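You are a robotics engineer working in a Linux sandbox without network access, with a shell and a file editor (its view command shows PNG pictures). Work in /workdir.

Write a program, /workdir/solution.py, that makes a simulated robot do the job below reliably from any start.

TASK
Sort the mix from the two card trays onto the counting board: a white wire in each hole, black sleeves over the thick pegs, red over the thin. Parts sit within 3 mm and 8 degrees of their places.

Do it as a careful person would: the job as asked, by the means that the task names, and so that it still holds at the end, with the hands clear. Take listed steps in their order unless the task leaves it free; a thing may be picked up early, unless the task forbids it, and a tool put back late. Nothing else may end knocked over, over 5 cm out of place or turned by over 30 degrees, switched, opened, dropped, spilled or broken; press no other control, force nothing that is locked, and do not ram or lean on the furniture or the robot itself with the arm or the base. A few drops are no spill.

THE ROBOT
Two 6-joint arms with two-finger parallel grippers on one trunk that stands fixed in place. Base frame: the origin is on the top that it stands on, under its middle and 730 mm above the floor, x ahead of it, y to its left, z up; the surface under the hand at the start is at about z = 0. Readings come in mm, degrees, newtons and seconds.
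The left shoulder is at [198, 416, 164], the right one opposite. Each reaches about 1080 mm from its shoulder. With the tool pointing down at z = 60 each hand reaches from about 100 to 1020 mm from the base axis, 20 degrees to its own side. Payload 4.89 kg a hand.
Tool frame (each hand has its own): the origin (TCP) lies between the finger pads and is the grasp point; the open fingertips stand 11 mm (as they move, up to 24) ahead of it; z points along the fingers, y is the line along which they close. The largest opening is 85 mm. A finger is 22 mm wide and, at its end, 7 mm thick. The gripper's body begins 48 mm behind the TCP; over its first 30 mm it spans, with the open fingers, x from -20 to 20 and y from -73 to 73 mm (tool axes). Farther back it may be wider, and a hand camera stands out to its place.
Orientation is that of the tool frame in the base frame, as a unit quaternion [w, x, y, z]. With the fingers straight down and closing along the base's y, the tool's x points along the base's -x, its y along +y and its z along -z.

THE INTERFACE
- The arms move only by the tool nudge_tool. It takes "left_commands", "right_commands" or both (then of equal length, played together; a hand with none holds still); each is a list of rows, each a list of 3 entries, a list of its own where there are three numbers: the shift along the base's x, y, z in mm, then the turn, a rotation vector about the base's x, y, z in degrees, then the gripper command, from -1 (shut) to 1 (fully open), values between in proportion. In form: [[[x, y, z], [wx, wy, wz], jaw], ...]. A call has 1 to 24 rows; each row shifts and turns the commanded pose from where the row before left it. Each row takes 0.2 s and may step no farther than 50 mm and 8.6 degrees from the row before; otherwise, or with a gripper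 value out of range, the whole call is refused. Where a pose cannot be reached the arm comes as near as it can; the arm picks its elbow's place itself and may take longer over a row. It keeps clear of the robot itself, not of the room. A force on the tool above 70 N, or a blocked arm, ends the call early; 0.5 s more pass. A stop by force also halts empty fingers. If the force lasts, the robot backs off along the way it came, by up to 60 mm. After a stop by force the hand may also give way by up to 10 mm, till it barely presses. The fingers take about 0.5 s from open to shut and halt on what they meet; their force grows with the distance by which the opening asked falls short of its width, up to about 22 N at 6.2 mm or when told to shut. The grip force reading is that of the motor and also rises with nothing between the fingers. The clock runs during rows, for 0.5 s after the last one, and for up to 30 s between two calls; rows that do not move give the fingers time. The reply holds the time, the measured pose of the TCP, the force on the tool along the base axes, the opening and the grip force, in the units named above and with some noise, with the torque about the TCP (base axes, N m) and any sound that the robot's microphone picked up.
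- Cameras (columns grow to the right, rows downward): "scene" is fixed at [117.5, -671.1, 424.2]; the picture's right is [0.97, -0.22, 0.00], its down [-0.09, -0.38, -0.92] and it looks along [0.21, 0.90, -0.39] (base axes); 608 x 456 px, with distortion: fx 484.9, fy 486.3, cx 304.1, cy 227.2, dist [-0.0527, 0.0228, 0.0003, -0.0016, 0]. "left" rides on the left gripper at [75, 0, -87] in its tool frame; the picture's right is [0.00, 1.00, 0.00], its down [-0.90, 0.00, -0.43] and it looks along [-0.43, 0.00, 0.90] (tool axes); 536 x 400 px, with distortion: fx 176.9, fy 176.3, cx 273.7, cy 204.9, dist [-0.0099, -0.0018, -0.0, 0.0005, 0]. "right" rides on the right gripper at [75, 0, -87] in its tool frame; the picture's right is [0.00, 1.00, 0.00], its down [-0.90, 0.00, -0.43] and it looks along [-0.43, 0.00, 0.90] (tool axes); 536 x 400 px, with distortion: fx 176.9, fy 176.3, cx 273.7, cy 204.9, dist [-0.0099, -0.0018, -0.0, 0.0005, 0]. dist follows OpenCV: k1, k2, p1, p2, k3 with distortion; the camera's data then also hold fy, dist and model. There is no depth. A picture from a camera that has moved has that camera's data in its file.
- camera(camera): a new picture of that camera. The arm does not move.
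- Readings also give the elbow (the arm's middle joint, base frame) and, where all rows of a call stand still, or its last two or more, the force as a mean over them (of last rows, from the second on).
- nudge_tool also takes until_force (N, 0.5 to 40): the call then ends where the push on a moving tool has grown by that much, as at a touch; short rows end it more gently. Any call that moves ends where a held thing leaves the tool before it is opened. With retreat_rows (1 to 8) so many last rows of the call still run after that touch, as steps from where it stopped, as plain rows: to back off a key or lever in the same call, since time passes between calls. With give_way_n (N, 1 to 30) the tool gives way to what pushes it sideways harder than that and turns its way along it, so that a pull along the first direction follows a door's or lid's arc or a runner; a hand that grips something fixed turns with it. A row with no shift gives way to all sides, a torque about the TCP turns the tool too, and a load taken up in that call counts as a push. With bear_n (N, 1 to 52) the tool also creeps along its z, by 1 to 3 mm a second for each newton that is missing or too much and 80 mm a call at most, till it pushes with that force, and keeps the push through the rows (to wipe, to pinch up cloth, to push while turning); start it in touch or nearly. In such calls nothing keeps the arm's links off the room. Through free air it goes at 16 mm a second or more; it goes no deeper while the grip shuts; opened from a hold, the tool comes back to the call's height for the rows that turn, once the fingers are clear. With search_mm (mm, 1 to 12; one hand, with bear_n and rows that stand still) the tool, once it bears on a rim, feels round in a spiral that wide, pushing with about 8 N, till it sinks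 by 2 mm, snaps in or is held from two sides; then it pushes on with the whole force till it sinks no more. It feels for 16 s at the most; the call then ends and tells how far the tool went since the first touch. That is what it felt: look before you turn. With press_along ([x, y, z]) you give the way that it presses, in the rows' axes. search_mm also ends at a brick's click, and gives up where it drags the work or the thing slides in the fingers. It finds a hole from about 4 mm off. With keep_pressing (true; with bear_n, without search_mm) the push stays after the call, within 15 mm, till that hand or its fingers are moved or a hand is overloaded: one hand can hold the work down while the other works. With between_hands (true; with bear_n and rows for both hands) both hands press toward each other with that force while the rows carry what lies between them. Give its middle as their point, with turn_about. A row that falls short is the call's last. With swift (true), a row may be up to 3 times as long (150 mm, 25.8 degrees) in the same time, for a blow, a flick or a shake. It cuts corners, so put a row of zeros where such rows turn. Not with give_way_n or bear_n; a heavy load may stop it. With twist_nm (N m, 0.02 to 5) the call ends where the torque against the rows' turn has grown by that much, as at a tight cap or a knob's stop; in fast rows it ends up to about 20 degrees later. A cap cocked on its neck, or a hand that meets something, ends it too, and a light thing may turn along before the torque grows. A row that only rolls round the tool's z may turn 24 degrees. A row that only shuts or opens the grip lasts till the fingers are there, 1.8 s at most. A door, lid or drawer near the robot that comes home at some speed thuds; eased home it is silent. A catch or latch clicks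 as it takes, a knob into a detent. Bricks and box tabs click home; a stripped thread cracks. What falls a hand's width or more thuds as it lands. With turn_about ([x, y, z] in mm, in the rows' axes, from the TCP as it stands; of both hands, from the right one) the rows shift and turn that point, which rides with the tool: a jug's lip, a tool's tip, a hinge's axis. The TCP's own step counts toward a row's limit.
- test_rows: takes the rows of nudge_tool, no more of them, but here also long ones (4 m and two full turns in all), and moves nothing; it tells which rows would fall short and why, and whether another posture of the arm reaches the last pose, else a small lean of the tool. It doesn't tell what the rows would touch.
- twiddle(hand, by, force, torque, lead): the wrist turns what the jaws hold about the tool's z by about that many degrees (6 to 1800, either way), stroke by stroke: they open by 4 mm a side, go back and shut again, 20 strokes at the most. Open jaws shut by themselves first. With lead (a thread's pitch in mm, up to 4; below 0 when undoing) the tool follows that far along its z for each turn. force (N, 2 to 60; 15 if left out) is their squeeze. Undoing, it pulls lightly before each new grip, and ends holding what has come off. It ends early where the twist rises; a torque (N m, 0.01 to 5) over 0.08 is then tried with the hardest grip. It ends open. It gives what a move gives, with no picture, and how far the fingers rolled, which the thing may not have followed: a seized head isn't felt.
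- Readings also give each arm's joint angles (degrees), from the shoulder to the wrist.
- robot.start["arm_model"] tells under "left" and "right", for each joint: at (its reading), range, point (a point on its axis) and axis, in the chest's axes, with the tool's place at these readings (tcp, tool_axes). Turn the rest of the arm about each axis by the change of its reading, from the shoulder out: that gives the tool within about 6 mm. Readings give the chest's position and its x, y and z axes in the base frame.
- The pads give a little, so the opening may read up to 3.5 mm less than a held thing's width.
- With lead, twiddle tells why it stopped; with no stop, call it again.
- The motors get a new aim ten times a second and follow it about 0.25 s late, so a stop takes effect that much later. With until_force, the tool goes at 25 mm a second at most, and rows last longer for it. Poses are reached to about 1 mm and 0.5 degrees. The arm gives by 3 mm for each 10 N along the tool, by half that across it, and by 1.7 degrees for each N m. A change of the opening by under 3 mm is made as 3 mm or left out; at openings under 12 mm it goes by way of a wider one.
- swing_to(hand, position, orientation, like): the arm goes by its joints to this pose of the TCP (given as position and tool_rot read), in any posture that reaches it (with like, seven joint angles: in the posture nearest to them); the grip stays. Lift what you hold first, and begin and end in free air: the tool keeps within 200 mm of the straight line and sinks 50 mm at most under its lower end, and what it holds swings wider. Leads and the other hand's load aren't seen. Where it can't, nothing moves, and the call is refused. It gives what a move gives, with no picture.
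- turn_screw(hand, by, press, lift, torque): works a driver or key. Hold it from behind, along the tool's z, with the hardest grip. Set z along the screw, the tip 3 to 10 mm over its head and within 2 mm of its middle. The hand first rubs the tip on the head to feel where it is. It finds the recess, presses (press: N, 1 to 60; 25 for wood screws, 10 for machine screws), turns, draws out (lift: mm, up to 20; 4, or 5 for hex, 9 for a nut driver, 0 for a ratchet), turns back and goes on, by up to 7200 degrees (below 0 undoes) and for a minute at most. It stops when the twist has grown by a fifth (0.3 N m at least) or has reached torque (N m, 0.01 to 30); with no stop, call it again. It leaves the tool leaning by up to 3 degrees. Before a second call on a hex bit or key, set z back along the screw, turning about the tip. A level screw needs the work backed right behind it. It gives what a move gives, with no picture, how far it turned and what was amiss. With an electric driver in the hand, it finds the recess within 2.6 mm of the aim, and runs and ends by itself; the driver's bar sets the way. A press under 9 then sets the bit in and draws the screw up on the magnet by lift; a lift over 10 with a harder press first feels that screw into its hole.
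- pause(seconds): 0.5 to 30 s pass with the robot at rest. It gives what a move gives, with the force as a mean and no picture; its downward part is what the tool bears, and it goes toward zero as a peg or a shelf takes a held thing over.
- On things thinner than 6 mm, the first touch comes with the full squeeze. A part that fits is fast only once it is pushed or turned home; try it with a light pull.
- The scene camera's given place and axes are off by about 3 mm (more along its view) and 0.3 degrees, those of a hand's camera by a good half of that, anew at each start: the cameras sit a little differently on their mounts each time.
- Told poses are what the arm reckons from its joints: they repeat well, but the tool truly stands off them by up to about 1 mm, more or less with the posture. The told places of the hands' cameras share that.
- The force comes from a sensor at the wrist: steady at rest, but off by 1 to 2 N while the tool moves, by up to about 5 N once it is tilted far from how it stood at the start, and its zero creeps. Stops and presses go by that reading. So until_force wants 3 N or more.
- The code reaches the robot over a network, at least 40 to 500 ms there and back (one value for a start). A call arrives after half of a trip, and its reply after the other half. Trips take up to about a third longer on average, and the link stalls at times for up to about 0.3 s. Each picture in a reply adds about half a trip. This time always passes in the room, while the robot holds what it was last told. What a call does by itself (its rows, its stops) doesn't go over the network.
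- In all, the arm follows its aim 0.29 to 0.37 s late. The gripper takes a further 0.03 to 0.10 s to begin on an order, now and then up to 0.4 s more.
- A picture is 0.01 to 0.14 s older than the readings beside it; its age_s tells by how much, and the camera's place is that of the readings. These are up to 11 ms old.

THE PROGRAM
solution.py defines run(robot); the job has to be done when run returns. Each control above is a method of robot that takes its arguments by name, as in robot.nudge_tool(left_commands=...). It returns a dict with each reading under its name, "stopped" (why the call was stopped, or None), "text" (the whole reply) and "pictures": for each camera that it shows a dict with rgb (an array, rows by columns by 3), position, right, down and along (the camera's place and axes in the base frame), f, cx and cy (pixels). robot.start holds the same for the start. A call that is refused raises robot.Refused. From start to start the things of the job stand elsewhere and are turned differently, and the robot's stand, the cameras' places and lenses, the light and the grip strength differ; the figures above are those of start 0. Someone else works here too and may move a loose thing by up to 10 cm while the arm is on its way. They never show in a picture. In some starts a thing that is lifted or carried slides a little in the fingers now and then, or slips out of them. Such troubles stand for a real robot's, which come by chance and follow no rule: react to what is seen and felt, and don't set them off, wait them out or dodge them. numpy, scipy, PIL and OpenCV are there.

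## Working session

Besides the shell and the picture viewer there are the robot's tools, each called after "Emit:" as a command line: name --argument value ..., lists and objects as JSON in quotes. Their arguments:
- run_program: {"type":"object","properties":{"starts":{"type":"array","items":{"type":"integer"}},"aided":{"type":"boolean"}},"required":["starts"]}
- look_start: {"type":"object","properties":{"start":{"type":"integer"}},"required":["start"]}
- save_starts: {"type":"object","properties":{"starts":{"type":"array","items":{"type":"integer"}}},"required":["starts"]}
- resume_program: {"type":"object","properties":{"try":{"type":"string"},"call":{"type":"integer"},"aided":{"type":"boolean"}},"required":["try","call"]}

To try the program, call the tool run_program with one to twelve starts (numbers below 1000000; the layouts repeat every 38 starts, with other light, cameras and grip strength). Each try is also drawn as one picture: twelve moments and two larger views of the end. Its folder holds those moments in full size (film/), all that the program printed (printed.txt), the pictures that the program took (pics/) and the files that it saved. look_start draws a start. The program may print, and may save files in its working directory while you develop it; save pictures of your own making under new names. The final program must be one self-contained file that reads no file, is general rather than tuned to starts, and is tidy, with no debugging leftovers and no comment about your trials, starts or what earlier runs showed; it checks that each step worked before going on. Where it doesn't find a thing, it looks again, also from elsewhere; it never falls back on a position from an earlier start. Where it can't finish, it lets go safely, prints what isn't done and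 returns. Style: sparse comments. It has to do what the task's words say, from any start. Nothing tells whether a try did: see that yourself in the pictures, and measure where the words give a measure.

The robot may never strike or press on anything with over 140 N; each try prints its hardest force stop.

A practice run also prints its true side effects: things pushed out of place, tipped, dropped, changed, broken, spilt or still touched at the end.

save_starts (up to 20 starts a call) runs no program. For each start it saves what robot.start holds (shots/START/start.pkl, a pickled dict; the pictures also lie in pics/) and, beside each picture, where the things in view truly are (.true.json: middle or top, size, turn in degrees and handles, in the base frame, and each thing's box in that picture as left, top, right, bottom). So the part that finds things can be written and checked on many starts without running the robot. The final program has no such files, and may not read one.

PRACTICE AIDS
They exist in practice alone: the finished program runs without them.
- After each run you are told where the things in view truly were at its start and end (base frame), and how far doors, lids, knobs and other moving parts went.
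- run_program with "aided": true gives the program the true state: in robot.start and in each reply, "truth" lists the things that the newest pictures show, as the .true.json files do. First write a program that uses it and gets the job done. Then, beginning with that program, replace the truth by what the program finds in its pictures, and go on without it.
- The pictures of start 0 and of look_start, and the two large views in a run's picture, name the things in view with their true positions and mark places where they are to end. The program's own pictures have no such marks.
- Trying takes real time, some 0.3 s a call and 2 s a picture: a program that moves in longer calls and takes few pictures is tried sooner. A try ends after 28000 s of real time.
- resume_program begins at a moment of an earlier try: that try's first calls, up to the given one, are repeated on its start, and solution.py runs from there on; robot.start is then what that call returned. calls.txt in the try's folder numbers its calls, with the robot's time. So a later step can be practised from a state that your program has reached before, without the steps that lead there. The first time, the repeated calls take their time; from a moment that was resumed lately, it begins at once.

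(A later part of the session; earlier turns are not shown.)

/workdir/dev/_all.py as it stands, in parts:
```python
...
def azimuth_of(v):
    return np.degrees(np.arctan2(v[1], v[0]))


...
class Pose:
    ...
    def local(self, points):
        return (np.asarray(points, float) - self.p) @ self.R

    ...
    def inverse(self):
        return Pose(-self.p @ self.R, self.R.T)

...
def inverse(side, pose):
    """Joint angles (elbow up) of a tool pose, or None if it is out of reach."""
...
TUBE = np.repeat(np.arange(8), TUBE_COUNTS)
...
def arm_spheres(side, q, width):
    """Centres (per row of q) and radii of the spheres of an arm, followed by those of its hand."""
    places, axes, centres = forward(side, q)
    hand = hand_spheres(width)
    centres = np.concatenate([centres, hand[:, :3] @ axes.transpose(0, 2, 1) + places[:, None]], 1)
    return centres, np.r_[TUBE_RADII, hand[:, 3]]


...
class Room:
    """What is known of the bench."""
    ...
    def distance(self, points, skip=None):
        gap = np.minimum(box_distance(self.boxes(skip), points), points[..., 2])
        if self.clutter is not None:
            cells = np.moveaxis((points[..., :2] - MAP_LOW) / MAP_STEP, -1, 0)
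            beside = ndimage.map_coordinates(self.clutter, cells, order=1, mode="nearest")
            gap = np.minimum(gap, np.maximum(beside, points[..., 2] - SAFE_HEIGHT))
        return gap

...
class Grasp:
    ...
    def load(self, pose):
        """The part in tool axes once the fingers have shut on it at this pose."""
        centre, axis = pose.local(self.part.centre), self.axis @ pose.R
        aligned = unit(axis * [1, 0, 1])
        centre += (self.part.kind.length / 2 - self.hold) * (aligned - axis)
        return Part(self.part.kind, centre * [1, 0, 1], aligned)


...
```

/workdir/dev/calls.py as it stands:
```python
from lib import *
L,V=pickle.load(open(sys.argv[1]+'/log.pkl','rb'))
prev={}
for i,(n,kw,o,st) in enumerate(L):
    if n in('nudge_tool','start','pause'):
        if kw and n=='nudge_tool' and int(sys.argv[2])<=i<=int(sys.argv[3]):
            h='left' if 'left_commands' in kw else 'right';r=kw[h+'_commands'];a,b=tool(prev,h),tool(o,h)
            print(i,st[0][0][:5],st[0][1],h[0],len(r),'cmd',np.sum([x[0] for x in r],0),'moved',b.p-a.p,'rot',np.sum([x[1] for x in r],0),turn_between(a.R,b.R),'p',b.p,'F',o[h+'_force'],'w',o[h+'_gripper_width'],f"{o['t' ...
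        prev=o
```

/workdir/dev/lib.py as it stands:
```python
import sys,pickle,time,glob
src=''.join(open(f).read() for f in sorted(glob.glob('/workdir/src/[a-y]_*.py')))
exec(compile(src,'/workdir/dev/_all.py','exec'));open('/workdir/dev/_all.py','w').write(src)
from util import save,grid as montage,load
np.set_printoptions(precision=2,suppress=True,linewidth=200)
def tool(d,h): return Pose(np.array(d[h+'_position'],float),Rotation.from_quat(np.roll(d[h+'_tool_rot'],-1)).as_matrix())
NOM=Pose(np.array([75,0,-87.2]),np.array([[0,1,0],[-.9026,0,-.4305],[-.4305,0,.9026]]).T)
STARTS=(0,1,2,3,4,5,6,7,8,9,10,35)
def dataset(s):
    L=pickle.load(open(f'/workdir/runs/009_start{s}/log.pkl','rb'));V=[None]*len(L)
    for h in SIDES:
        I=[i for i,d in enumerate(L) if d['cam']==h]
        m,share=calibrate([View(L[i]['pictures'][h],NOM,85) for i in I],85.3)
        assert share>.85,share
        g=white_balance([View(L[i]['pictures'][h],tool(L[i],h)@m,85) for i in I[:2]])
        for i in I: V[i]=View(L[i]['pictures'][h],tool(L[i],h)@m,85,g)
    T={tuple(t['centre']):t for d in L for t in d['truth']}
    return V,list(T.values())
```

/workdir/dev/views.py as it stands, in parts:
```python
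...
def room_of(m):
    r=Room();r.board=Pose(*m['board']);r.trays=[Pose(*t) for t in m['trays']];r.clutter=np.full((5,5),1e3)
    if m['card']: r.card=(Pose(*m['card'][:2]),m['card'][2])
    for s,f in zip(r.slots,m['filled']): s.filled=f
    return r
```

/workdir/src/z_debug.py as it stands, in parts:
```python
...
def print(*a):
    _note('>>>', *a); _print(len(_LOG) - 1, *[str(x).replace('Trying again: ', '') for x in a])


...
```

```bash
cd /workdir/runs && for s in 1 6 7 19 35; do echo == $s; grep -B2 -A6 '>>>' 020_start$s/notes.txt | grep -v -e 'real' -e 'All parts' | cut -c1-200 | head -30; done
```

```text
== 1
[197 358s]   PLACE azimuth=75 miss=[-0.46 -0.16 -9.6 ] y -63.0 board [1.25 0.53 0.22] seat [0.59 0.92 0.26] truth [383. 137.  29.] tilt 180
[206 374s] PICK r black [ 209. -181.   10.] az -126 lean 34 hold 9 w 19.7/0.0 explained=0.71 error=-0.05 along 0.7 side 0.1
[206 374s] >>> Trying again: the fingers missed the black sleeve.
[209 380s] SCAN [ 209. -181.   10.] [0, 4, 4] [([297.0, -145.0], -24), ([309.0, 499.0], 1)]
[219 397s] PICK l black [377. 435.  10.] az -105 lean 34 hold 9 w 10.8/2.1 explained=0.78 error=0.25 along 1.1 side -0.3
[222 405s]     load gauge [ 1.28  0.36 -0.15 -0.3 ] lean 35 truth-est along 2.0 perp -0.3 tilt 1
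[226 413s]     ins 0  depth 8.8/9.0 end [ 0.14 -0.08]
[227 413s]     load gauge [ 1.48  0.31 -0.   -0.1 ] lean 36 truth-est along 2.0 perp -0.5 tilt 0
[230 417s]   PLACE azimuth=30 miss=[ 0.36  0.05 -8.71] y 21.0 board [ 1.79 -0.3   0.68] seat [0.62 0.92 0.21] truth [383. 221.  29.] tilt 0
--
[296 534s]   PLACE azimuth=75 miss=[ 0.07 -0.08 -8.46] y -105.0 board [ 1.73  0.68 -0.17] seat [0.57 0.89 0.2 ] truth [383.  95.  29.] tilt 0
[299 544s] PICK r red s [262. -56.   8.] az 47 lean 28 hold 5 w 16.5/0.0 explained=0.91 along -11.8 side -4.9
[299 544s] >>> Trying again: the red sleeve isn't where it was.
[301 547s] SCAN [262. -56.   8.] [0, 0, 4] [([291.0, -156.0], -25), ([309.0, 499.0], 1)]
[310 562s] PICK r red s [ 335. -217.    8.] az -65 lean 34 hold 5 w 7.6/26.1 explained=0.92 error=0.06 along 0.7 side -0.6
[313 568s]     load gauge [ 1.58  0.71 -0.2  -0.35] lean 35 truth-est along 1.5 perp 0.3 tilt 0
[320 580s]     ins 0  depth 8.7/9.0 end [0.18 0.32]
[323 583s]   PLACE azimuth=80 miss=[ 0.18  0.32 -8.74] y -21.0 board [1.15 0.31 0.39] seat [0.37 0.88 0.6 ] truth [333. 179.  26.] tilt 180
[333 604s] PICK l red s [243. 456.   8.] az 126 lean 34 hold 5 w 7.6/26.3 explained=0.87 error=0.44 along -0.0 side 0.8
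--
[393 725s] SCAN [333. 200.  -0.] [0, 0, 0] [([291.0, -156.0], -25), ([309.0, 499.0], 1)]
[393 725s] INSPECT 1111111111111111
== 6
[195 384s]   PLACE azimuth=-60 miss=[ 0.92  0.04 -9.32] y 21.0 board [-0.11 -0.69 -0.62] seat [0.58 0.92 0.21] truth [356. 168.  29.] tilt 0
[206 404s] PICK l black [451. 360.  10.] az 21 lean 28 hold 9 w 20.4/0.2 explained=0.71 error=0.44 along -0.2 side 2.0
[206 404s] >>> Trying again: the fingers missed the black sleeve.
[209 409s] SCAN [451. 360.  10.] [0, 4, 4] [([176.0, -154.0], -30), ([465.0, 448.0], -55)]
[221 432s] PICK l black [457. 526.  10.] az -177 lean 34 hold 9 w 10.9/1.4 explained=0.83 error=0.15 along -1.0 side -0.3
[224 439s]     load gauge [ 1.08  0.45  0.1  -0.2 ] lean 35 truth-est along -0.6 perp -1.0 tilt 0
[230 450s]     ins 0  depth 8.7/9.0 end [0.3 0.3]
[231 450s]     load gauge [ 1.1   0.41  0.4  -0.4 ] lean 39 truth-est along -1.0 perp -1.0 tilt 3
[234 454s]   PLACE azimuth=-55 miss=[ 0.06 -0.97 -9.27] y 63.0 board [ 0.4  -0.92 -0.67] seat [0.57 0.93 0.29] truth [386. 198.  29.] tilt 0
--
[420 823s] SCAN [306. 188.   0.] [0, 0, 0] [([175.0, -155.0], -30), ([465.0, 448.0], -55)]
[420 823s] INSPECT 1111111111111111
== 7
[177 351s]   PLACE azimuth=75 miss=[-0.09  0.3  -9.74] y -21.0 board [ 0.07 -0.93  0.24] seat [0.6  0.93 0.6 ] truth [383. 179.  29.] tilt 180
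[179 358s] PICK r black [ 195. -120.   10.] az -122 lean 34 hold 9 w 19.6/0.1 explained=0.74 along 1.0 side -1.0
[179 358s] >>> Trying again: no room to take the black sleeve.
[181 363s] SCAN [ 195. -120.   10.] [0, 5, 4] [([282.0, -76.0], -20), ([336.0, 518.0], -5)]
[190 379s] PICK r black [217. -56.  10.] az -85 lean 34 hold 9 w 10.4/1.5 explained=0.77 error=-0.15 along 1.3 side 0.2
[193 387s]     load gauge [1.62 0.43 0.3  0.15] lean 34 truth-est along -0.1 perp -0.8 tilt 0
[198 396s]     ins 0  depth 8.7/9.0 end [0.39 0.18]
[199 396s]     load gauge [1.68 0.5  0.05 0.05] lean 34 truth-est along 0.1 perp -0.8 tilt 1
[202 400s]   PLACE azimuth=75 miss=[ 0.37  0.1  -8.85] y -63.0 board [-0.21 -1.57 -0.03] seat [0.58 0.93 0.63] 
--
[251 496s]   PLACE azimuth=-80 miss=[ 0.34 -0.44 -9.26] y 63.0 board [-0.26 -1.55  0.03] seat [0.6  0.87 1.43] 
[266 524s] PICK l black [273. 559.  10.] az -134 lean 34 hold 9 w 20.0/0.1 explained=0.79 error=0.04 along 0.0 side 0.0
[266 524s] >>> Trying again: the fingers missed the black sleeve.
[270 534s] SCAN [273. 559.  10.] [0, 2, 4] [([282.0, -76.0], -20), ([337.0, 518.0], -5)]
[280 555s] PICK l black [272. 560.  10.] az -135 lean 28 hold 9 w 10.8/2.0 explained=0.85 error=0.04 along 0.0 side 0.0
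[284 565s]     load gauge [ 1.18  0.54 -0.15 -0.05] lean 28
[290 576s]     ins 0  depth 8.9/9.0 end [-0.07  0.57]
[291 576s]     load gauge [ 1.37  0.65 -0.05 -0.1 ] lean 28
[294 580s]   PLACE azimuth=-85 miss=[-0.05  0.38 -8.75] y 105.0 board [-0.16 -1.8  -0.4 ] seat [0.58 0.87 1.41] 
--
[416 820s] SCAN [334. 201.  -0.] [0, 0, 0] [([282.0, -76.0], -20), ([337.0, 518.0], -5)]
[416 820s] INSPECT 1111111111111111
== 19
[344 782s]     ins 2 push=[-0.6 -0.6  4.1] depth -1.9/9.0 end [ 1.38 -0.6 ]
[344 782s]   PLACE azimuth=-90 y 63.0 board [-0.17 -0.73 -0.63] truth [335. 261.  42.] tilt 2
[344 782s] >>> Trying again: the red sleeve didn't go in.
[352 804s]   LAY [377. 513.  32.]
[354 809s] SCAN [365. 140.   0.] [0, 0, 3] [([247.0, -123.0], 17), ([305.0, 495.0], 4)]
[356 814s] SCAN [364. 260.  -0.] [0, 0, 3] [([247.0, -123.0], 17), ([305.0, 495.0], 4)]
[358 818s] SCAN [335. 200.  -0.] [0, 0, 3] [([247.0, -123.0], 17), ([305.0, 495.0], 4)]
[358 818s] INSPECT 1111111111110010
[360 824s] SCAN [372. 504.   8.] [0, 0, 3] [([247.0, -123.0], 17), ([304.0, 494.0], 4)]
--
[431 994s] SCAN [335. 200.  -0.] [0, 0, 0] [([247.0, -123.0], 17), ([304.0, 494.0], 4)]
[431 994s] INSPECT 1111111111111111
== 35
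[259 490s]   PLACE azimuth=-55 miss=[ 0.01 -0.39 -8.61] y 105.0 board [-0.56 -1.11 -0.37] seat [0.57 0.92 0.51] 
[262 502s] PICK r black [139. -83.  10.] az -104 lean -12 hold -5.5 w 20.0/0.0 explained=0.95 along 0.0 side 0.0
[262 502s] >>> Trying again: no room to take the black sleeve.
[264 506s] SCAN [139. -83.  10.] [0, 1, 4] [([184.0, -135.0], -47), ([490.0, 462.0], -64)]
[274 528s] PICK r black [138. -84.  10.] az -104 lean -12 hold -5.5 w 10.4/0.7 explained=0.95 error=0.35 along 0.0 side 0.0
[280 545s]   LAY [  99. -135.   30.]
[282 550s] SCAN [  98. -130.   10.] [0, 1, 4] [([184.0, -135.0], -47), ([490.0, 462.0], -64)]
[293 572s] PICK r black [  93. -132.   10.] az 149 lean 39 hold 9 w 10.4/2.5 explained=0.71 error=0.3 along 0.0 side 0.0
[296 580s]     load gauge [ 0.95  0.39 -0.5  -0.35] lean 39
--
[397 774s] SCAN [307. 188.   0.] [0, 0, 0] [([184.0, -135.0], -47), ([490.0, 462.0], -64)]
[397 774s] INSPECT 1111111111111111
```

View /workdir/runs/020_start19/film.png

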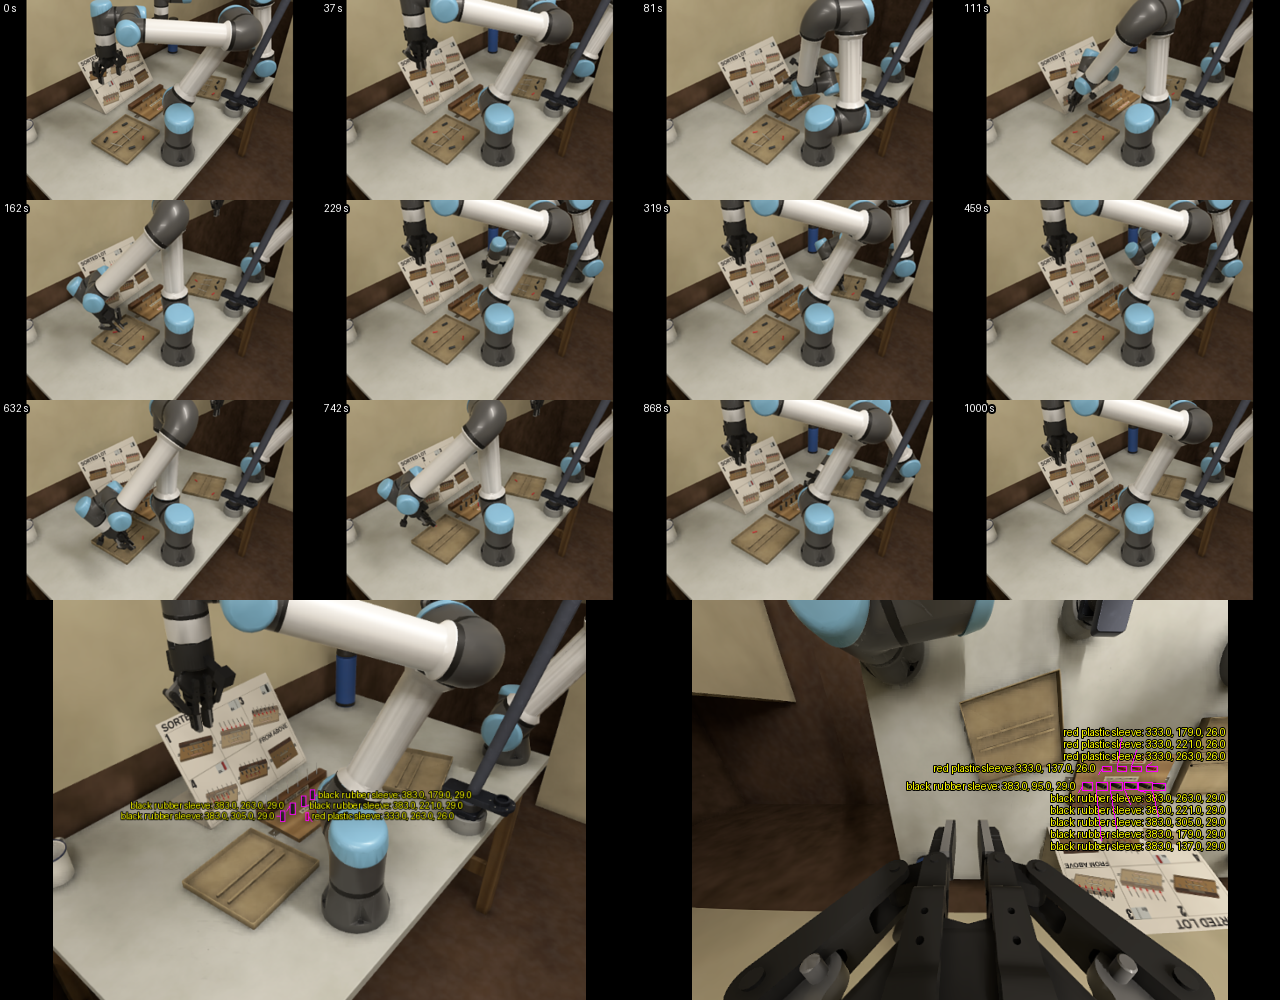

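```bash
cd /workdir && sed -n '/^\[209/,/^\[301/p' runs/020_start1/notes.txt | grep -e PICK -e SCAN -e LAY | cut -c1-170; cd dev; python calls.py ../runs/020_start1 198 206 | cut -c1-220; python - <<'E'
from lib import *
for s,c in ((1,206),(6,206),(7,266)):
    L,V=pickle.load(open(f'/workdir/runs/020_start{s}/log.pkl','rb'))
    for i in range(c-4,c+1):
        n,kw,o,st=L[i]
        h='left' if 'left_commands' in kw else 'right'
        print(s,i,n,o[h+'_gripper_width'],o[h+'_grip_force'],o[h+'_force'],o['stopped'], kw.get(h+'_commands')[-1][2] if n=='nudge_tool' else '')
E
```

```text
[209 380s] SCAN [ 209. -181.   10.] [0, 4, 4] [([297.0, -145.0], -24), ([309.0, 499.0], 1)]
[219 397s] PICK l black [377. 435.  10.] az -105 lean 34 hold 9 w 10.8/2.1 explained=0.78 error=0.25 along 1.1 side -0.3
[240 437s] PICK l black [375. 568.  10.] az 111 lean 34 hold 9 w 10.5/2.3 explained=0.8 error=0.85 along -1.5 side 0.7
[261 472s] PICK l black [244. 533.  10.] az -136 lean 34 hold 9 w 10.8/1.4 explained=0.76 error=0.25 along -0.2 side -0.4
[283 513s] PICK r black [ 210. -183.   10.] az -130 lean 28 hold 9 w 10.5/1.8 explained=0.64 error=0.25 along -0.4 side -0.2
[299 544s] PICK r red s [262. -56.   8.] az 47 lean 28 hold 5 w 16.5/0.0 explained=0.91 along -11.8 side -4.9
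[301 547s] SCAN [262. -56.   8.] [0, 0, 4] [([291.0, -156.0], -25), ([309.0, 499.0], 1)]
198 pick 1358 r 19 cmd [-150.35 -242.98  -16.45] moved [-150.3 -243.   -15.5] rot [-78.31  43.63  -8.53] [-80.72  36.37 -13.83] p [ 214.3 -172.9   63.7] F [-0.1, -1.7, 1.2] w 20.0 5.9s 
201 pick 1369 r 1 cmd [ 0.85 -0.59 -6.95] moved [ 1.1 -0.9 -7.8] rot [-0.23 -0.06 -3.08] [-0.05  0.02 -3.21] p [ 215.4 -173.8   55.9] F [-0.2, -1.8, 1.0] w 20.0 1.0s 
202 pick 1370 r 6 cmd [ -0.25   0.31 -22.15] moved [ -0.5   0.8 -22.2] rot [-0.18 -0.08  0.12] [-0.1  -0.05  0.03] p [ 214.9 -173.    33.7] F [-0.2, -1.4, 0.4] w 20.0 1.9s 
203 pick 1374 r 12 cmd [ 0.25 -0.49 -6.95] moved [ 0.4 -0.2 -3.7] rot [-0.08 -0.03  0.09] [0. 0. 0.] p [ 215.3 -173.2   30. ] F [-0.3, -1.5, 1.3] w 20.0 2.4s stopped in row 9 (right hand): the force on the tool changed
204 pick 1378 r 1 cmd [0.  0.  0.7] moved [0. 0. 1.] rot [0. 0. 0.] [0. 0. 0.] p [ 215.3 -173.2   31. ] F [-0.4, -1.9, 0.7] w 20.0 0.9s 
205 pick 1381 r 4 cmd [0 0 0] moved [0.1 0.1 0.1] rot [0 0 0] [-0.39  0.21 -0.03] p [ 215.4 -173.1   31.1] F [-0.3, -1.5, 0.9] w 10.8 1.7s 
206 pick 1381 r 4 cmd [0 0 0] moved [ 0.   0.1 -0.1] rot [0 0 0] [0. 0. 0.] p [ 215.4 -173.    31. ] F [-0.7, -1.7, 0.4] w 19.7 1.6s 
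1 202 nudge_tool 20.0 0.1 [-0.2, -1.4, 0.4] None -0.5294117647058824
1 203 nudge_tool 20.0 0.1 [-0.3, -1.5, 1.3] stopped in row 9 (right hand): the force on the tool changed by as much as was asked; the commanded pose now lies on the row's line, as far along as the tool got -0.5294117647058824
1 204 nudge_tool 20.0 0.1 [-0.4, -1.9, 0.7] None -0.5294117647058824
1 205 nudge_tool 10.8 0.9 [-0.3, -1.5, 0.9] None -0.7647058823529411
1 206 nudge_tool 19.7 0.0 [-0.7, -1.7, 0.4] None -0.5294117647058824
6 202 nudge_tool 19.7 0.1 [-0.3, -0.7, 0.0] None -0.5294117647058824
6 203 nudge_tool 9.9 2.4 [0.3, -0.8, -0.1] None -0.7647058823529411
6 204 nudge_tool 20.1 0.1 [0.2, -0.7, 0.2] None -0.5294117647058824
6 205 nudge_tool 10.5 0.9 [-0.2, -0.9, 0.4] None -0.7647058823529411
6 206 nudge_tool 20.4 0.2 [-0.1, -0.9, 0.1] None -0.5294117647058824
7 262 nudge_tool 20.0 0.0 [1.7, 0.1, -0.3] None -0.5294117647058824
7 263 nudge_tool 9.7 7.4 [1.9, 0.4, 0.6] None -0.7647058823529411
7 264 nudge_tool 20.0 0.1 [2.0, -0.1, -0.2] None -0.5294117647058824
7 265 nudge_tool 9.2 7.1 [1.7, 0.3, 0.0] None -0.7647058823529411
7 266 nudge_tool 20.0 0.1 [1.8, 0.5, -0.1] None -0.5294117647058824
```

```bash
cd /workdir/dev; python calls.py ../runs/020_start1 272 299 | cut -c1-200; python - <<'E'
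from lib import *
L,V=pickle.load(open(f'/workdir/runs/020_start1/log.pkl','rb'))
for i in range(200,302):
    n,kw,o,st=L[i]
    T=o.get('truth')
    if T: print(i,n,[ (t['name'][:3],t['centre']) for t in T if t['centre'][1]<0 and 'red' in t['name']])
E
```

```text
272 place 1470 l 6 cmd [-4.21 47.81 30.  ] moved [-4.1 47.9 29.9] rot [0. 0. 0.] [0. 0. 0.] p [377.3 373.3  80.3] F [-0.3, 2.1, 0.0] w 19.7 1.9s 
274 choos 1329 l 15 cmd [-32.3 166.7 339.7] moved [-32.1 166.7 340.1] rot [ 56.16 -41.55 -80.94] [ 45.81 -41.97 -86.99] p [345.2 540.  420.4] F [0.6, -0.7, -0.3] w 19.7 3.9s 
275 pick 1358 r 19 cmd [ -77.91   71.51 -356.25] moved [ -77.5   71.3 -356.4] rot [ -44.23   -4.34 -119.8 ] [ -31.01  -16.   -122.87] p [ 211.8 -179.    62.9] F [-0.1, -1.7, 0.6] w 19.7 6.3s 
278 pick 1369 r 1 cmd [ 2.67  1.87 -5.85] moved [ 2.7  1.9 -5.9] rot [ 0.27  0.09 -4.23] [ 0.55  0.14 -4.34] p [ 214.5 -177.1   57. ] F [-0.6, -1.6, 0.5] w 19.7 1.1s 
279 pick 1370 r 6 cmd [ -0.03  -0.03 -22.95] moved [  0.   -0.3 -22.3] rot [-0.28 -0.05  0.11] [-0.05  0.1  -0.01] p [ 214.5 -177.4   34.7] F [-0.5, -1.4, 0.6] w 19.7 1.8s 
280 pick 1374 r 13 cmd [-0.03  0.27 -7.65] moved [-0.3  0.5 -4.1] rot [-0.23 -0.15  0.13] [-0.58 -0.14  0.01] p [ 214.2 -176.9   30.6] F [-0.2, -0.9, 0.3] w 19.7 2.6s stopped in row 10 (right hand): t
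281 pick 1378 r 1 cmd [0.  0.  0.7] moved [ 0.1 -0.1  0.7] rot [0. 0. 0.] [0. 0. 0.] p [ 214.3 -177.    31.3] F [-0.3, -1.4, 0.5] w 19.7 0.8s 
282 pick 1381 r 4 cmd [0 0 0] moved [0. 0. 0.] rot [0 0 0] [0. 0. 0.] p [ 214.3 -177.    31.3] F [-0.6, -1.8, 0.7] w 10.5 1.7s 
283 pick 1385 r 5 cmd [ 0.  0. 40.] moved [ 0.3  0.3 40.4] rot [0. 0. 0.] [ 0.09 -0.2   0.02] p [ 214.6 -176.7   71.7] F [-0.4, -2.0, -0.1] w 10.5 1.7s 
284 appro 1437 r 19 cmd [161.57 250.96  13.34] moved [160.9 251.2  12.9] rot [ 77.48 -49.34  13.76] [ 79.82 -41.81  20.36] p [375.5  74.5  84.6] F [0.6, -1.1, -0.1] w 10.5 5.2s 
285 appro 1438 r 5 cmd [  0.67  -0.24 -14.56] moved [  0.9  -0.9 -15. ] rot [ 0.35  0.06 -0.03] [ 0.48 -0.27 -0.13] p [376.4  73.6  69.6] F [0.9, -1.3, -0.2] w 10.5 1.7s 
287 place 1457 r 4 cmd [  1.39   0.82 -11.1 ] moved [  1.7   1.6 -10.6] rot [-0.83  0.53  0.05] [-0.54  0.87  0.09] p [378.1  75.2  59. ] F [0.4, -0.7, 0.2] w 10.5 1.6s 
288 inser 1409 r 2 cmd [ 0. -1.  0.] moved [-0.4 -1.1 -0.1] rot [ 0.5  0.5 -0. ] [0.25 0.51 0.04] p [377.7  74.1  58.9] F [0.4, -0.3, 0.0] w 10.5 1.1s 
289 inser 1409 r 2 cmd [0. 0. 0.] moved [ 0.   0.  -0.1] rot [ 0.5 -0.5 -0. ] [ 0.44 -0.31 -0.06] p [377.7  74.1  58.8] F [1.0, -0.4, -0.1] w 10.5 1.0s 
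290 inser 1410 r 3 cmd [0 0 0] moved [0. 0. 0.] rot [0 0 0] [0. 0. 0.] p [377.7  74.1  58.8] F [0.6, -0.7, 0.0] w 10.5 1.3s 
291 inser 1412 r 17 cmd [ 0.    0.   -9.61] moved [ 0.3 -0.1 -9.4] rot [0. 0. 0.] [0. 0. 0.] p [378.   74.   49.4] F [0.1, -1.0, 0.1] w 10.5 4.0s 
292 inser 1412 r 4 cmd [ 0.    0.   -4.21] moved [ 0.   0.  -3.7] rot [0. 0. 0.] [ 0.06 -0.08 -0.04] p [378.   74.   45.7] F [-0.1, -1.4, 0.4] w 10.5 1.5s 
294 place 1468 r 4 cmd [0 0 0] moved [ 0.3  0.1 -0.3] rot [0 0 0] [-0.03 -0.22  0.05] p [378.3  74.1  45.4] F [0.6, -1.2, 0.2] w 20.5 1.7s 
295 place 1470 r 6 cmd [-12.25 -46.41  30.  ] moved [-13.  -46.1  28.5] rot [0. 0. 0.] [0. 0. 0.] p [365.3  28.   73.9] F [1.1, -0.7, -0.5] w 20.5 1.9s 
297 pick 1358 r 24 cmd [-76.09 -50.34  -9.65] moved [-75.6 -50.9  -9.4] rot [-58.46 -78.61  69.76] [-48.68 -81.09  74.07] p [289.7 -22.9  64.5] F [0.7, -0.5, 0.1] w 16.5 6.9s 
298 pick 1358 r 11 cmd [-30.08 -37.28  -1.2 ] moved [-30.2 -37.5  -1. ] rot [-21.67 -17.53  31.65] [-21.47 -17.83  31.71] p [259.5 -60.4  63.5] F [0.5, -0.8, 0.2] w 16.5 2.9s 
200 test_rows [('red', [263.0, -57.0, 8.0]), ('red', [343.0, -205.0, 8.0])]
201 nudge_tool [('red', [263.0, -57.0, 8.0]), ('red', [343.0, -205.0, 8.0])]
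202 nudge_tool [('red', [263.0, -57.0, 8.0]), ('red', [343.0, -205.0, 8.0])]
203 nudge_tool [('red', [263.0, -57.0, 8.0]), ('red', [343.0, -205.0, 8.0])]
204 nudge_tool [('red', [263.0, -57.0, 8.0]), ('red', [343.0, -205.0, 8.0])]
205 nudge_tool [('red', [263.0, -57.0, 8.0]), ('red', [344.0, -205.0, 8.0])]
206 nudge_tool [('red', [263.0, -57.0, 8.0]), ('red', [344.0, -205.0, 8.0])]
207 nudge_tool [('red', [263.0, -57.0, 8.0]), ('red', [344.0, -205.0, 8.0])]
208 nudge_tool [('red', [263.0, -57.0, 8.0]), ('red', [344.0, -205.0, 8.0])]
209 camera [('red', [263.0, -57.0, 8.0]), ('red', [344.0, -205.0, 8.0])]
210 nudge_tool [('red', [263.0, -57.0, 8.0]), ('red', [344.0, -205.0, 8.0])]
211 nudge_tool [('red', [263.0, -57.0, 8.0]), ('red', [344.0, -205.0, 8.0])]
212 camera [('red', [263.0, -57.0, 8.0]), ('red', [344.0, -205.0, 8.0])]
213 test_rows [('red', [263.0, -57.0, 8.0]), ('red', [344.0, -205.0, 8.0])]
214 nudge_tool [('red', [263.0, -57.0, 8.0]), ('red', [344.0, -205.0, 8.0])]
215 nudge_tool [('red', [263.0, -57.0, 8.0]), ('red', [344.0, -205.0, 8.0])]
216 nudge_tool [('red', [263.0, -57.0, 8.0]), ('red', [344.0, -205.0, 8.0])]
217 nudge_tool [('red', [263.0, -57.0, 8.0]), ('red', [344.0, -205.0, 8.0])]
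218 nudge_tool [('red', [263.0, -57.0, 8.0]), ('red', [344.0, -205.0, 8.0])]
219 nudge_tool [('red', [263.0, -57.0, 8.0]), ('red', [344.0, -205.0, 8.0])]
220 nudge_tool [('red', [263.0, -57.0, 8.0]), ('red', [344.0, -205.0, 8.0])]
221 nudge_tool [('red', [263.0, -57.0, 8.0]), ('red', [344.0, -205.0, 8.0])]
222 camera [('red', [263.0, -57.0, 8.0]), ('red', [344.0, -205.0, 8.0])]
223 nudge_tool [('red', [263.0, -57.0, 8.0]), ('red', [344.0, -205.0, 8.0])]
224 nudge_tool [('red', [263.0, -57.0, 8.0]), ('red', [344.0, -205.0, 8.0])]
225 nudge_tool [('red', [263.0, -57.0, 8.0]), ('red', [344.0, -205.0, 8.0])]
226 nudge_tool [('red', [263.0, -57.0, 8.0]), ('red', [344.0, -205.0, 8.0])]
227 camera [('red', [263.0, -57.0, 8.0]), ('red', [344.0, -205.0, 8.0])]
228 nudge_tool [('red', [263.0, -57.0, 8.0]), ('red', [344.0, -205.0, 8.0])]
229 nudge_tool [('red', [263.0, -57.0, 8.0]), ('red', [344.0, -205.0, 8.0])]
230 camera [('red', [263.0, -57.0, 8.0]), ('red', [344.0, -205.0, 8.0])]
231 nudge_tool [('red', [263.0, -57.0, 8.0]), ('red', [344.0, -205.0, 8.0])]
232 nudge_tool [('red', [263.0, -57.0, 8.0]), ('red', [344.0, -205.0, 8.0])]
233 camera [('red', [263.0, -57.0, 8.0]), ('red', [344.0, -205.0, 8.0])]
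234 test_rows [('red', [263.0, -57.0, 8.0]), ('red', [344.0, -205.0, 8.0])]
235 nudge_tool [('red', [263.0, -57.0, 8.0]), ('red', [344.0, -205.0, 8.0])]
236 nudge_tool [('red', [263.0, -57.0, 8.0]), ('red', [344.0, -205.0, 8.0])]
237 nudge_tool [('red', [263.0, -57.0, 8.0]), ('red', [344.0, -205.0, 8.0])]
238 nudge_tool [('red', [263.0, -57.0, 8.0]), ('red', [344.0, -205.0, 8.0])]
239 nudge_tool [('red', [263.0, -57.0, 8.0]), ('red', [344.0, -205.0, 8.0])]
240 nudge_tool [('red', [263.0, -57.0, 8.0]), ('red', [344.0, -205.0, 8.0])]
241 nudge_tool [('red', [263.0, -57.0, 8.0]), ('red', [344.0, -205.0, 8.0])]
242 nudge_tool [('red', [263.0, -57.0, 8.0]), ('red', [344.0, -205.0, 8.0])]
243 camera [('red', [263.0, -57.0, 8.0]), ('red', [344.0, -205.0, 8.0])]
244 nudge_tool [('red', [263.0, -57.0, 8.0]), ('red', [344.0, -205.0, 8.0])]
245 nudge_tool [('red', [263.0, -57.0, 8.0]), ('red', [344.0, -205.0, 8.0])]
246 nudge_tool [('red', [263.0, -57.0, 8.0]), ('red', [344.0, -205.0, 8.0])]
247 nudge_tool [('red', [263.0, -57.0, 8.0]), ('red', [344.0, -205.0, 8.0])]
248 nudge_tool [('red', [263.0, -57.0, 8.0]), ('red', [344.0, -205.0, 8.0])]
249 camera [('red', [263.0, -57.0, 8.0]), ('red', [344.0, -205.0, 8.0])]
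250 nudge_tool [('red', [263.0, -57.0, 8.0]), ('red', [344.0, -205.0, 8.0])]
251 nudge_tool [('red', [263.0, -57.0, 8.0]), ('red', [344.0, -205.0, 8.0])]
252 camera [('red', [263.0, -57.0, 8.0]), ('red', [344.0, -205.0, 8.0])]
253 nudge_tool [('red', [263.0, -57.0, 8.0]), ('red', [344.0, -205.0, 8.0])]
254 camera [('red', [263.0, -57.0, 8.0]), ('red', [344.0, -205.0, 8.0])]
255 test_rows [('red', [263.0, -57.0, 8.0]), ('red', [344.0, -205.0, 8.0])]
256 nudge_tool [('red', [263.0, -57.0, 8.0]), ('red', [344.0, -205.0, 8.0])]
257 nudge_tool [('red', [263.0, -57.0, 8.0]), ('red', [344.0, -205.0, 8.0])]
258 nudge_tool [('red', [263.0, -57.0, 8.0]), ('red', [344.0, -205.0, 8.0])]
259 nudge_tool [('red', [263.0, -57.0, 8.0]), ('red', [344.0, -205.0, 8.0])]
260 nudge_tool [('red', [263.0, -57.0, 8.0]), ('red', [344.0, -205.0, 8.0])]
261 nudge_tool [('red', [263.0, -57.0, 8.0]), ('red', [344.0, -205.0, 8.0])]
262 nudge_tool [('red', [263.0, -57.0, 8.0]), ('red', [344.0, -205.0, 8.0])]
263 nudge_tool [('red', [263.0, -57.0, 8.0]), ('red', [344.0, -205.0, 8.0])]
264 nudge_tool [('red', [263.0, -57.0, 8.0]), ('red', [344.0, -205.0, 8.0])]
265 camera [('red', [263.0, -57.0, 8.0]), ('red', [344.0, -205.0, 8.0])]
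266 nudge_tool [('red', [263.0, -57.0, 8.0]), ('red', [344.0, -205.0, 8.0])]
267 nudge_tool [('red', [263.0, -57.0, 8.0]), ('red', [344.0, -205.0, 8.0])]
268 nudge_tool [('red', [263.0, -57.0, 8.0]), ('red', [344.0, -205.0, 8.0])]
269 nudge_tool [('red', [263.0, -57.0, 8.0]), ('red', [344.0, -205.0, 8.0])]
270 camera [('red', [263.0, -57.0, 8.0]), ('red', [344.0, -205.0, 8.0])]
271 nudge_tool [('red', [263.0, -57.0, 8.0]), ('red', [344.0, -205.0, 8.0])]
272 nudge_tool [('red', [263.0, -57.0, 8.0]), ('red', [344.0, -205.0, 8.0])]
273 camera [('red', [263.0, -57.0, 8.0]), ('red', [344.0, -205.0, 8.0])]
274 nudge_tool [('red', [263.0, -57.0, 8.0]), ('red', [344.0, -205.0, 8.0])]
275 nudge_tool [('red', [263.0, -57.0, 8.0]), ('red', [344.0, -205.0, 8.0])]
276 camera [('red', [263.0, -57.0, 8.0]), ('red', [344.0, -205.0, 8.0])]
277 test_rows [('red', [263.0, -57.0, 8.0]), ('red', [344.0, -205.0, 8.0])]
278 nudge_tool [('red', [263.0, -57.0, 8.0]), ('red', [344.0, -205.0, 8.0])]
279 nudge_tool [('red', [263.0, -57.0, 8.0]), ('red', [344.0, -205.0, 8.0])]
280 nudge_tool [('red', [263.0, -57.0, 8.0]), ('red', [344.0, -205.0, 8.0])]
281 nudge_tool [('red', [263.0, -57.0, 8.0]), ('red', [344.0, -205.0, 8.0])]
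282 nudge_tool [('red', [263.0, -57.0, 8.0]), ('red', [344.0, -205.0, 8.0])]
283 nudge_tool [('red', [263.0, -57.0, 8.0]), ('red', [344.0, -205.0, 8.0])]
284 nudge_tool [('red', [263.0, -57.0, 8.0]), ('red', [344.0, -205.0, 8.0])]
285 nudge_tool [('red', [263.0, -57.0, 8.0]), ('red', [344.0, -205.0, 8.0])]
286 camera [('red', [263.0, -57.0, 8.0]), ('red', [344.0, -205.0, 8.0])]
287 nudge_tool [('red', [263.0, -57.0, 8.0]), ('red', [344.0, -205.0, 8.0])]
288 nudge_tool [('red', [263.0, -57.0, 8.0]), ('red', [344.0, -205.0, 8.0])]
289 nudge_tool [('red', [263.0, -57.0, 8.0]), ('red', [344.0, -205.0, 8.0])]
290 nudge_tool [('red', [263.0, -57.0, 8.0]), ('red', [344.0, -205.0, 8.0])]
291 nudge_tool [('red', [263.0, -57.0, 8.0]), ('red', [344.0, -205.0, 8.0])]
292 nudge_tool [('red', [263.0, -56.0, 8.0]), ('red', [343.0, -205.0, 7.0])]
293 camera [('red', [263.0, -56.0, 8.0]), ('red', [343.0, -205.0, 7.0])]
294 nudge_tool [('red', [263.0, -56.0, 8.0]), ('red', [343.0, -204.0, 7.0])]
295 nudge_tool [('red', [258.0, -68.0, 8.0]), ('red', [336.0, -218.0, 8.0])]
296 camera [('red', [258.0, -68.0, 8.0]), ('red', [336.0, -218.0, 8.0])]
297 nudge_tool [('red', [258.0, -68.0, 8.0]), ('red', [336.0, -218.0, 8.0])]
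298 nudge_tool [('red', [258.0, -68.0, 8.0]), ('red', [336.0, -218.0, 8.0])]
299 camera [('red', [258.0, -68.0, 8.0]), ('red', [336.0, -218.0, 8.0])]
300 nudge_tool [('red', [258.0, -68.0, 8.0]), ('red', [336.0, -218.0, 8.0])]
301 camera [('red', [258.0, -68.0, 8.0]), ('red', [336.0, -218.0, 8.0])]
```

```bash
cd /workdir/dev; cat lib.py | head -40; grep -n -A4 '^\[283' ../runs/020_start1/notes.txt | cut -c1-200; python - <<'E'
from views import *
L,V=pickle.load(open(f'/workdir/runs/020_start1/log.pkl','rb'))
m=[m for m in V if m['call']==293][0]
room=room_of(m)
for c in (287,291,292,294,295):
    T=tool(L[c][2],'right')
    q=inverse('right',T)
    cs,r=arm_spheres('right',q,10.5)
    cs=cs[0]
    tr=Room(); tr.board=room.board; tr.trays=room.trays; tr.clutter=room.clutter
    d=room.distance(cs)-r
    idx=np.argsort(d+1000*(r<9.5))[:4]
    print(c,[(int(i),cs[i].round(),r[i],d[i].round(1),room.trays[0].local(cs[i]).round()) for i in idx])
    print('  z',T.R[:,2],'x',T.R[:,0])
E
```

```text
import sys,pickle,time,glob
src=''.join(open(f).read() for f in sorted(glob.glob('/workdir/src/[a-y]_*.py')))
exec(compile(src,'/workdir/dev/_all.py','exec'));open('/workdir/dev/_all.py','w').write(src)
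from util import save,grid as montage,load
np.set_printoptions(precision=2,suppress=True,linewidth=200)
def tool(d,h): return Pose(np.array(d[h+'_position'],float),Rotation.from_quat(np.roll(d[h+'_tool_rot'],-1)).as_matrix())
NOM=Pose(np.array([75,0,-87.2]),np.array([[0,1,0],[-.9026,0,-.4305],[-.4305,0,.9026]]).T)
STARTS=(0,1,2,3,4,5,6,7,8,9,10,35)
def dataset(s):
    L=pickle.load(open(f'/workdir/runs/009_start{s}/log.pkl','rb'));V=[None]*len(L)
    for h in SIDES:
        I=[i for i,d in enumerate(L) if d['cam']==h]
        m,share=calibrate([View(L[i]['pictures'][h],NOM,85) for i in I],85.3)
        assert share>.85,share
        g=white_balance([View(L[i]['pictures'][h],tool(L[i],h)@m,85) for i in I[:2]])
        for i in I: V[i]=View(L[i]['pictures'][h],tool(L[i],h)@m,85,g)
    T={tuple(t['centre']):t for d in L for t in d['truth']}
    return V,list(T.values())
56:[283 513s] PICK r black [ 210. -183.   10.] az -130 lean 28 hold 9 w 10.5/1.8 explained=0.64 error=0.25 along -0.4 side -0.2
57-[286 520s]     load gauge [ 1.58  0.61 -0.6  -0.55] lean 29 truth-est along 1.3 perp 0.2 tilt 1
58-[292 530s]     ins 0  depth 8.5/9.0 end [ 0.07 -0.08]
59-[293 530s]     load gauge [ 1.74  0.58 -0.   -0.  ] lean 29 truth-est along 1.4 perp -0.1 tilt 1
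60-[296 534s]   PLACE azimuth=75 miss=[ 0.07 -0.08 -8.46] y -105.0 board [ 1.73  0.68 -0.17] seat [0.57 0.89 0.2 ] truth [383.  95.  29.] tilt 0
287 [(0, array([  60., -420.,   24.]), np.float64(65.0), np.float64(-41.0), array([-108., -347.,   24.])), (1, array([  60., -420.,   64.]), np.float64(65.0), np.float64(-1.0), array([-108., -347.,   64.])), (193, array([343., -22.,  68.]), np.float64(17.0), np.float64(31.2), array([ -7., 130.,  68.])), (194, array([360., -27.,  68.]), np.float64(17.0), np.float64(31.7), array([ 10., 133.,  68.]))]
  z [ 0.22  0.85 -0.48] x [0.13 0.46 0.88]
291 [(0, array([  60., -420.,   24.]), np.float64(65.0), np.float64(-41.0), array([-108., -347.,   24.])), (1, array([  60., -420.,   64.]), np.float64(65.0), np.float64(-1.0), array([-108., -347.,   64.])), (193, array([342., -24.,  57.]), np.float64(17.0), np.float64(20.6), array([ -7., 129.,  57.])), (194, array([360., -28.,  57.]), np.float64(17.0), np.float64(21.1), array([ 11., 131.,  57.]))]
  z [ 0.22  0.85 -0.47] x [0.13 0.45 0.88]
292 [(0, array([  60., -420.,   24.]), np.float64(65.0), np.float64(-41.0), array([-108., -347.,   24.])), (1, array([  60., -420.,   64.]), np.float64(65.0), np.float64(-1.0), array([-108., -347.,   64.])), (193, array([342., -24.,  54.]), np.float64(17.0), np.float64(16.9), array([ -7., 129.,  54.])), (194, array([360., -28.,  53.]), np.float64(17.0), np.float64(17.4), array([ 11., 131.,  53.]))]
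  z [ 0.22  0.85 -0.47] x [0.13 0.45 0.88]
294 [(0, array([  60., -420.,   24.]), np.float64(65.0), np.float64(-41.0), array([-108., -347.,   24.])), (1, array([  60., -420.,   64.]), np.float64(65.0), np.float64(-1.0), array([-108., -347.,   64.])), (193, array([343., -24.,  53.]), np.float64(17.0), np.float64(16.5), array([ -7., 129.,  53.])), (195, array([348., -39.,  60.]), np.float64(22.0), np.float64(17.2), array([  4., 117.,  60.]))]
  z [ 0.23  0.85 -0.47] x [0.13 0.45 0.88]
295 [(0, array([  60., -420.,   24.]), np.float64(65.0), np.float64(-41.0), array([-108., -347.,   24.])), (1, array([  60., -420.,   64.]), np.float64(65.0), np.float64(-1.0), array([-108., -347.,   64.])), (2, array([  60., -420.,  104.]), np.float64(65.0), np.float64(39.0), array([-108., -347.,  104.])), (194, array([347., -74.,  81.]), np.float64(17.0), np.float64(50.3), array([18., 84., 82.]))]
  z [ 0.23  0.85 -0.47] x [0.13 0.45 0.88]
```

```bash
cd /workdir/dev; python - <<'E'
from views import *
L,V=pickle.load(open(f'/workdir/runs/020_start1/log.pkl','rb'))
m=[m for m in V if m['call']==293][0]
room=room_of(m)
for c in (292,295):
    T=tool(L[c][2],'right')
    q=inverse('right',T)
    print(np.degrees(q),L[c][2]['right_joint angles'])
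    cs,r=arm_spheres('right',q,10.5)
    cs=cs[0]
    d=room.distance(cs)-r
    for i in range(36,55): print(i,TUBE[i],cs[i].round(),r[i],d[i].round(1),room.trays[0].local(cs[i]).round())
for c in (286,291,292,293,295,296):
    print(c,[(t['name'][:5],t['centre'],t.get('tilt')) for t in L[c][2]['truth'] if t['centre'][1]<0])
print(room.card[0].p,azimuth_of(room.card[0].R[:,0]),room.card[1])
E
ls ../runs/020_start1/film ../runs/020_start1 | head -40
```

```text
[ 27.39  43.3  134.85 229.6   49.12 153.28] [27.4, 43.3, 0.0, 134.9, 229.5, 49.1, 153.2]
36 4 [ 325. -275.  142.] 40.0 80.9 [  77. -108.  142.]
37 4 [ 326. -274.  112.] 40.0 50.8 [  78. -108.  112.]
38 4 [ 327. -274.   82.] 40.0 20.9 [  79. -107.   81.]
39 5 [ 336. -292.   82.] 41.0 19.5 [  94. -120.   81.]
40 5 [ 319. -259.   82.] 41.0 21.9 [ 66. -96.  81.]
41 5 [ 302. -226.   82.] 41.0 30.6 [ 37. -73.  82.]
42 5 [ 285. -194.   82.] 41.0 28.7 [  9. -50.  82.]
43 5 [ 268. -161.   82.] 41.0 28.5 [-20. -27.  82.]
44 6 [ 263. -164.   74.] 41.0 20.8 [-24. -32.  74.]
45 6 [ 280. -155.   97.] 41.0 44.2 [-12. -17.  97.]
46 6 [ 296. -147.  121.] 41.0 68.5 [ -0.  -3. 121.]
47 6 [ 313. -138.  144.] 41.0 91.1 [ 11.  12. 144.]
48 6 [ 329. -130.  168.] 41.0 114.6 [ 23.  26. 168.]
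49 7 [ 319. -150.  169.] 41.0 116.2 [ 22.   4. 169.]
50 7 [ 325. -127.  157.] 41.0 103.9 [ 18.  27. 157.]
51 7 [ 331. -105.  145.] 41.0 91.7 [ 15.  49. 145.]
52 7 [337. -83. 132.] 41.0 77.9 [ 11.  72. 132.]
53 7 [343. -61. 120.] 41.0 59.9 [  8.  95. 120.]
54 7 [348. -39. 108.] 41.0 45.9 [  4. 117. 108.]
[ 21.29  36.48 143.29 227.59  44.51 147.7 ] [21.3, 36.5, 0.0, 143.3, 227.6, 44.4, 147.7]
36 4 [ 294. -321.  174.] 40.0 119.2 [  67. -163.  174.]
37 4 [ 294. -321.  144.] 40.0 90.4 [  68. -163.  144.]
38 4 [ 294. -321.  114.] 40.0 62.5 [  68. -163.  114.]
39 5 [ 302. -340.  114.] 41.0 68.3 [  82. -177.  114.]
40 5 [ 288. -306.  114.] 41.0 57.0 [  56. -151.  114.]
41 5 [ 275. -271.  114.] 41.0 51.9 [  30. -125.  114.]
42 5 [ 262. -237.  114.] 41.0 52.8 [  4. -99. 114.]
43 5 [ 248. -203.  114.] 41.0 60.1 [-22. -73. 114.]
44 6 [ 242. -205.  106.] 41.0 51.4 [-27. -78. 106.]
45 6 [ 261. -198.  129.] 41.0 75.5 [-12. -64. 129.]
46 6 [ 280. -191.  151.] 41.0 98.3 [  2. -49. 151.]
47 6 [ 298. -183.  173.] 41.0 120.0 [ 16. -35. 173.]
48 6 [ 317. -176.  195.] 41.0 142.5 [ 31. -21. 195.]
49 7 [ 306. -196.  197.] 41.0 144.4 [ 28. -43. 197.]
50 7 [ 312. -173.  185.] 41.0 132.1 [ 25. -21. 185.]
51 7 [ 318. -151.  173.] 41.0 119.8 [ 22.   2. 173.]
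52 7 [ 324. -129.  161.] 41.0 107.5 [ 18.  25. 161.]
53 7 [ 330. -107.  148.] 41.0 95.3 [ 15.  47. 148.]
54 7 [336. -85. 136.] 41.0 82.0 [ 11.  70. 136.]
286 [('red p', [263.0, -57.0, 8.0], 90), ('red p', [344.0, -205.0, 8.0], 90)]
291 [('red p', [263.0, -57.0, 8.0], 90), ('red p', [344.0, -205.0, 8.0], 90)]
292 [('red p', [263.0, -56.0, 8.0], 90), ('red p', [343.0, -205.0, 7.0], 90)]
293 [('red p', [263.0, -56.0, 8.0], 90), ('red p', [343.0, -205.0, 7.0], 90)]
295 [('red p', [258.0, -68.0, 8.0], 90), ('red p', [336.0, -218.0, 8.0], 90)]
296 [('red p', [258.0, -68.0, 8.0], 90), ('red p', [336.0, -218.0, 8.0], 90)]
[545.59 188.08   0.  ] -2.052746706550977 212.5
../runs/020_start1:
calls.txt
film
film.png
log.pkl
notes.txt
pics
printed.txt
solution.py
views.pkl

../runs/020_start1/film:
00_0s.png
01_27s.png
02_71s.png
03_101s.png
04_132s.png
05_165s.png
06_240s.png
07_300s.png
08_374s.png
09_465s.png
10_645s.png
11_730s.png
```

View /workdir/start0/pics/000_left.png

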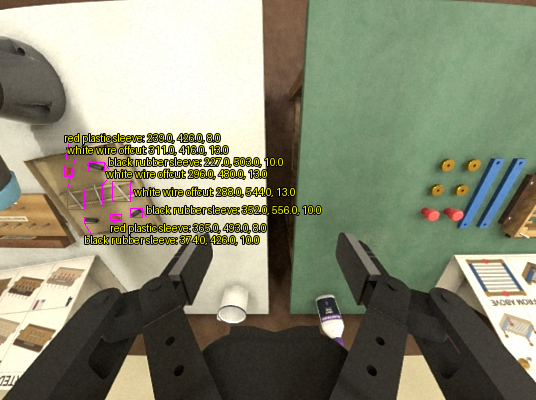

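```bash
cd /workdir; cat dev/mkprobe.py | head -30; python - <<'E'
import json,glob
for f in sorted(glob.glob('shots/0/pics/*.true.json')):
    d=json.load(open(f))
    T=d if isinstance(d,list) else d.get('things',d)
    for t in T:
        if not any(k in t['name'] for k in ('sleeve','wire')): print(f[-20:],t['name'],t.get('centre',t.get('top')),t.get('size'))
E
```

```text
import pickle,sys
L,V=pickle.load(open('/workdir/runs/015_start0/log.pkl','rb'))
rows=[L[i][1]['right_commands'] for i in (167,168,170,171,173,174)]
open('/workdir/solution.py','w').write(f'''
import numpy as np
ROWS={rows}
def run(robot):
    jaw={sys.argv[1]}/42.5-1
    def go(rows,**k):
        o=robot.nudge_tool(right_commands=[[r[0],r[1],jaw] for r in rows],**k)
        T=[t for t in o['truth'] if 'black' in t['name'] and np.linalg.norm(np.array(t['centre'])-o['right_position'])<60]
        print(o['right_position'],o['right_gripper_width'],o['right_grip_force'],o['right_force'],[(t['centre'],t['tilt']) for t in T],(o['stopped'] or '')[20:60]);return o
    for r in ROWS: go(r)
    Z=[[0,0,0],[0,0,0]]
    go([[[0,0,-1],[0,0,0]]]*5+[Z]*2)
    for i in range(12):
        o=go([[[0,0,-1],[0,0,0]]]+[Z]*2)
        if o['right_force'][2]>9 or o['stopped']: break
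''')
```

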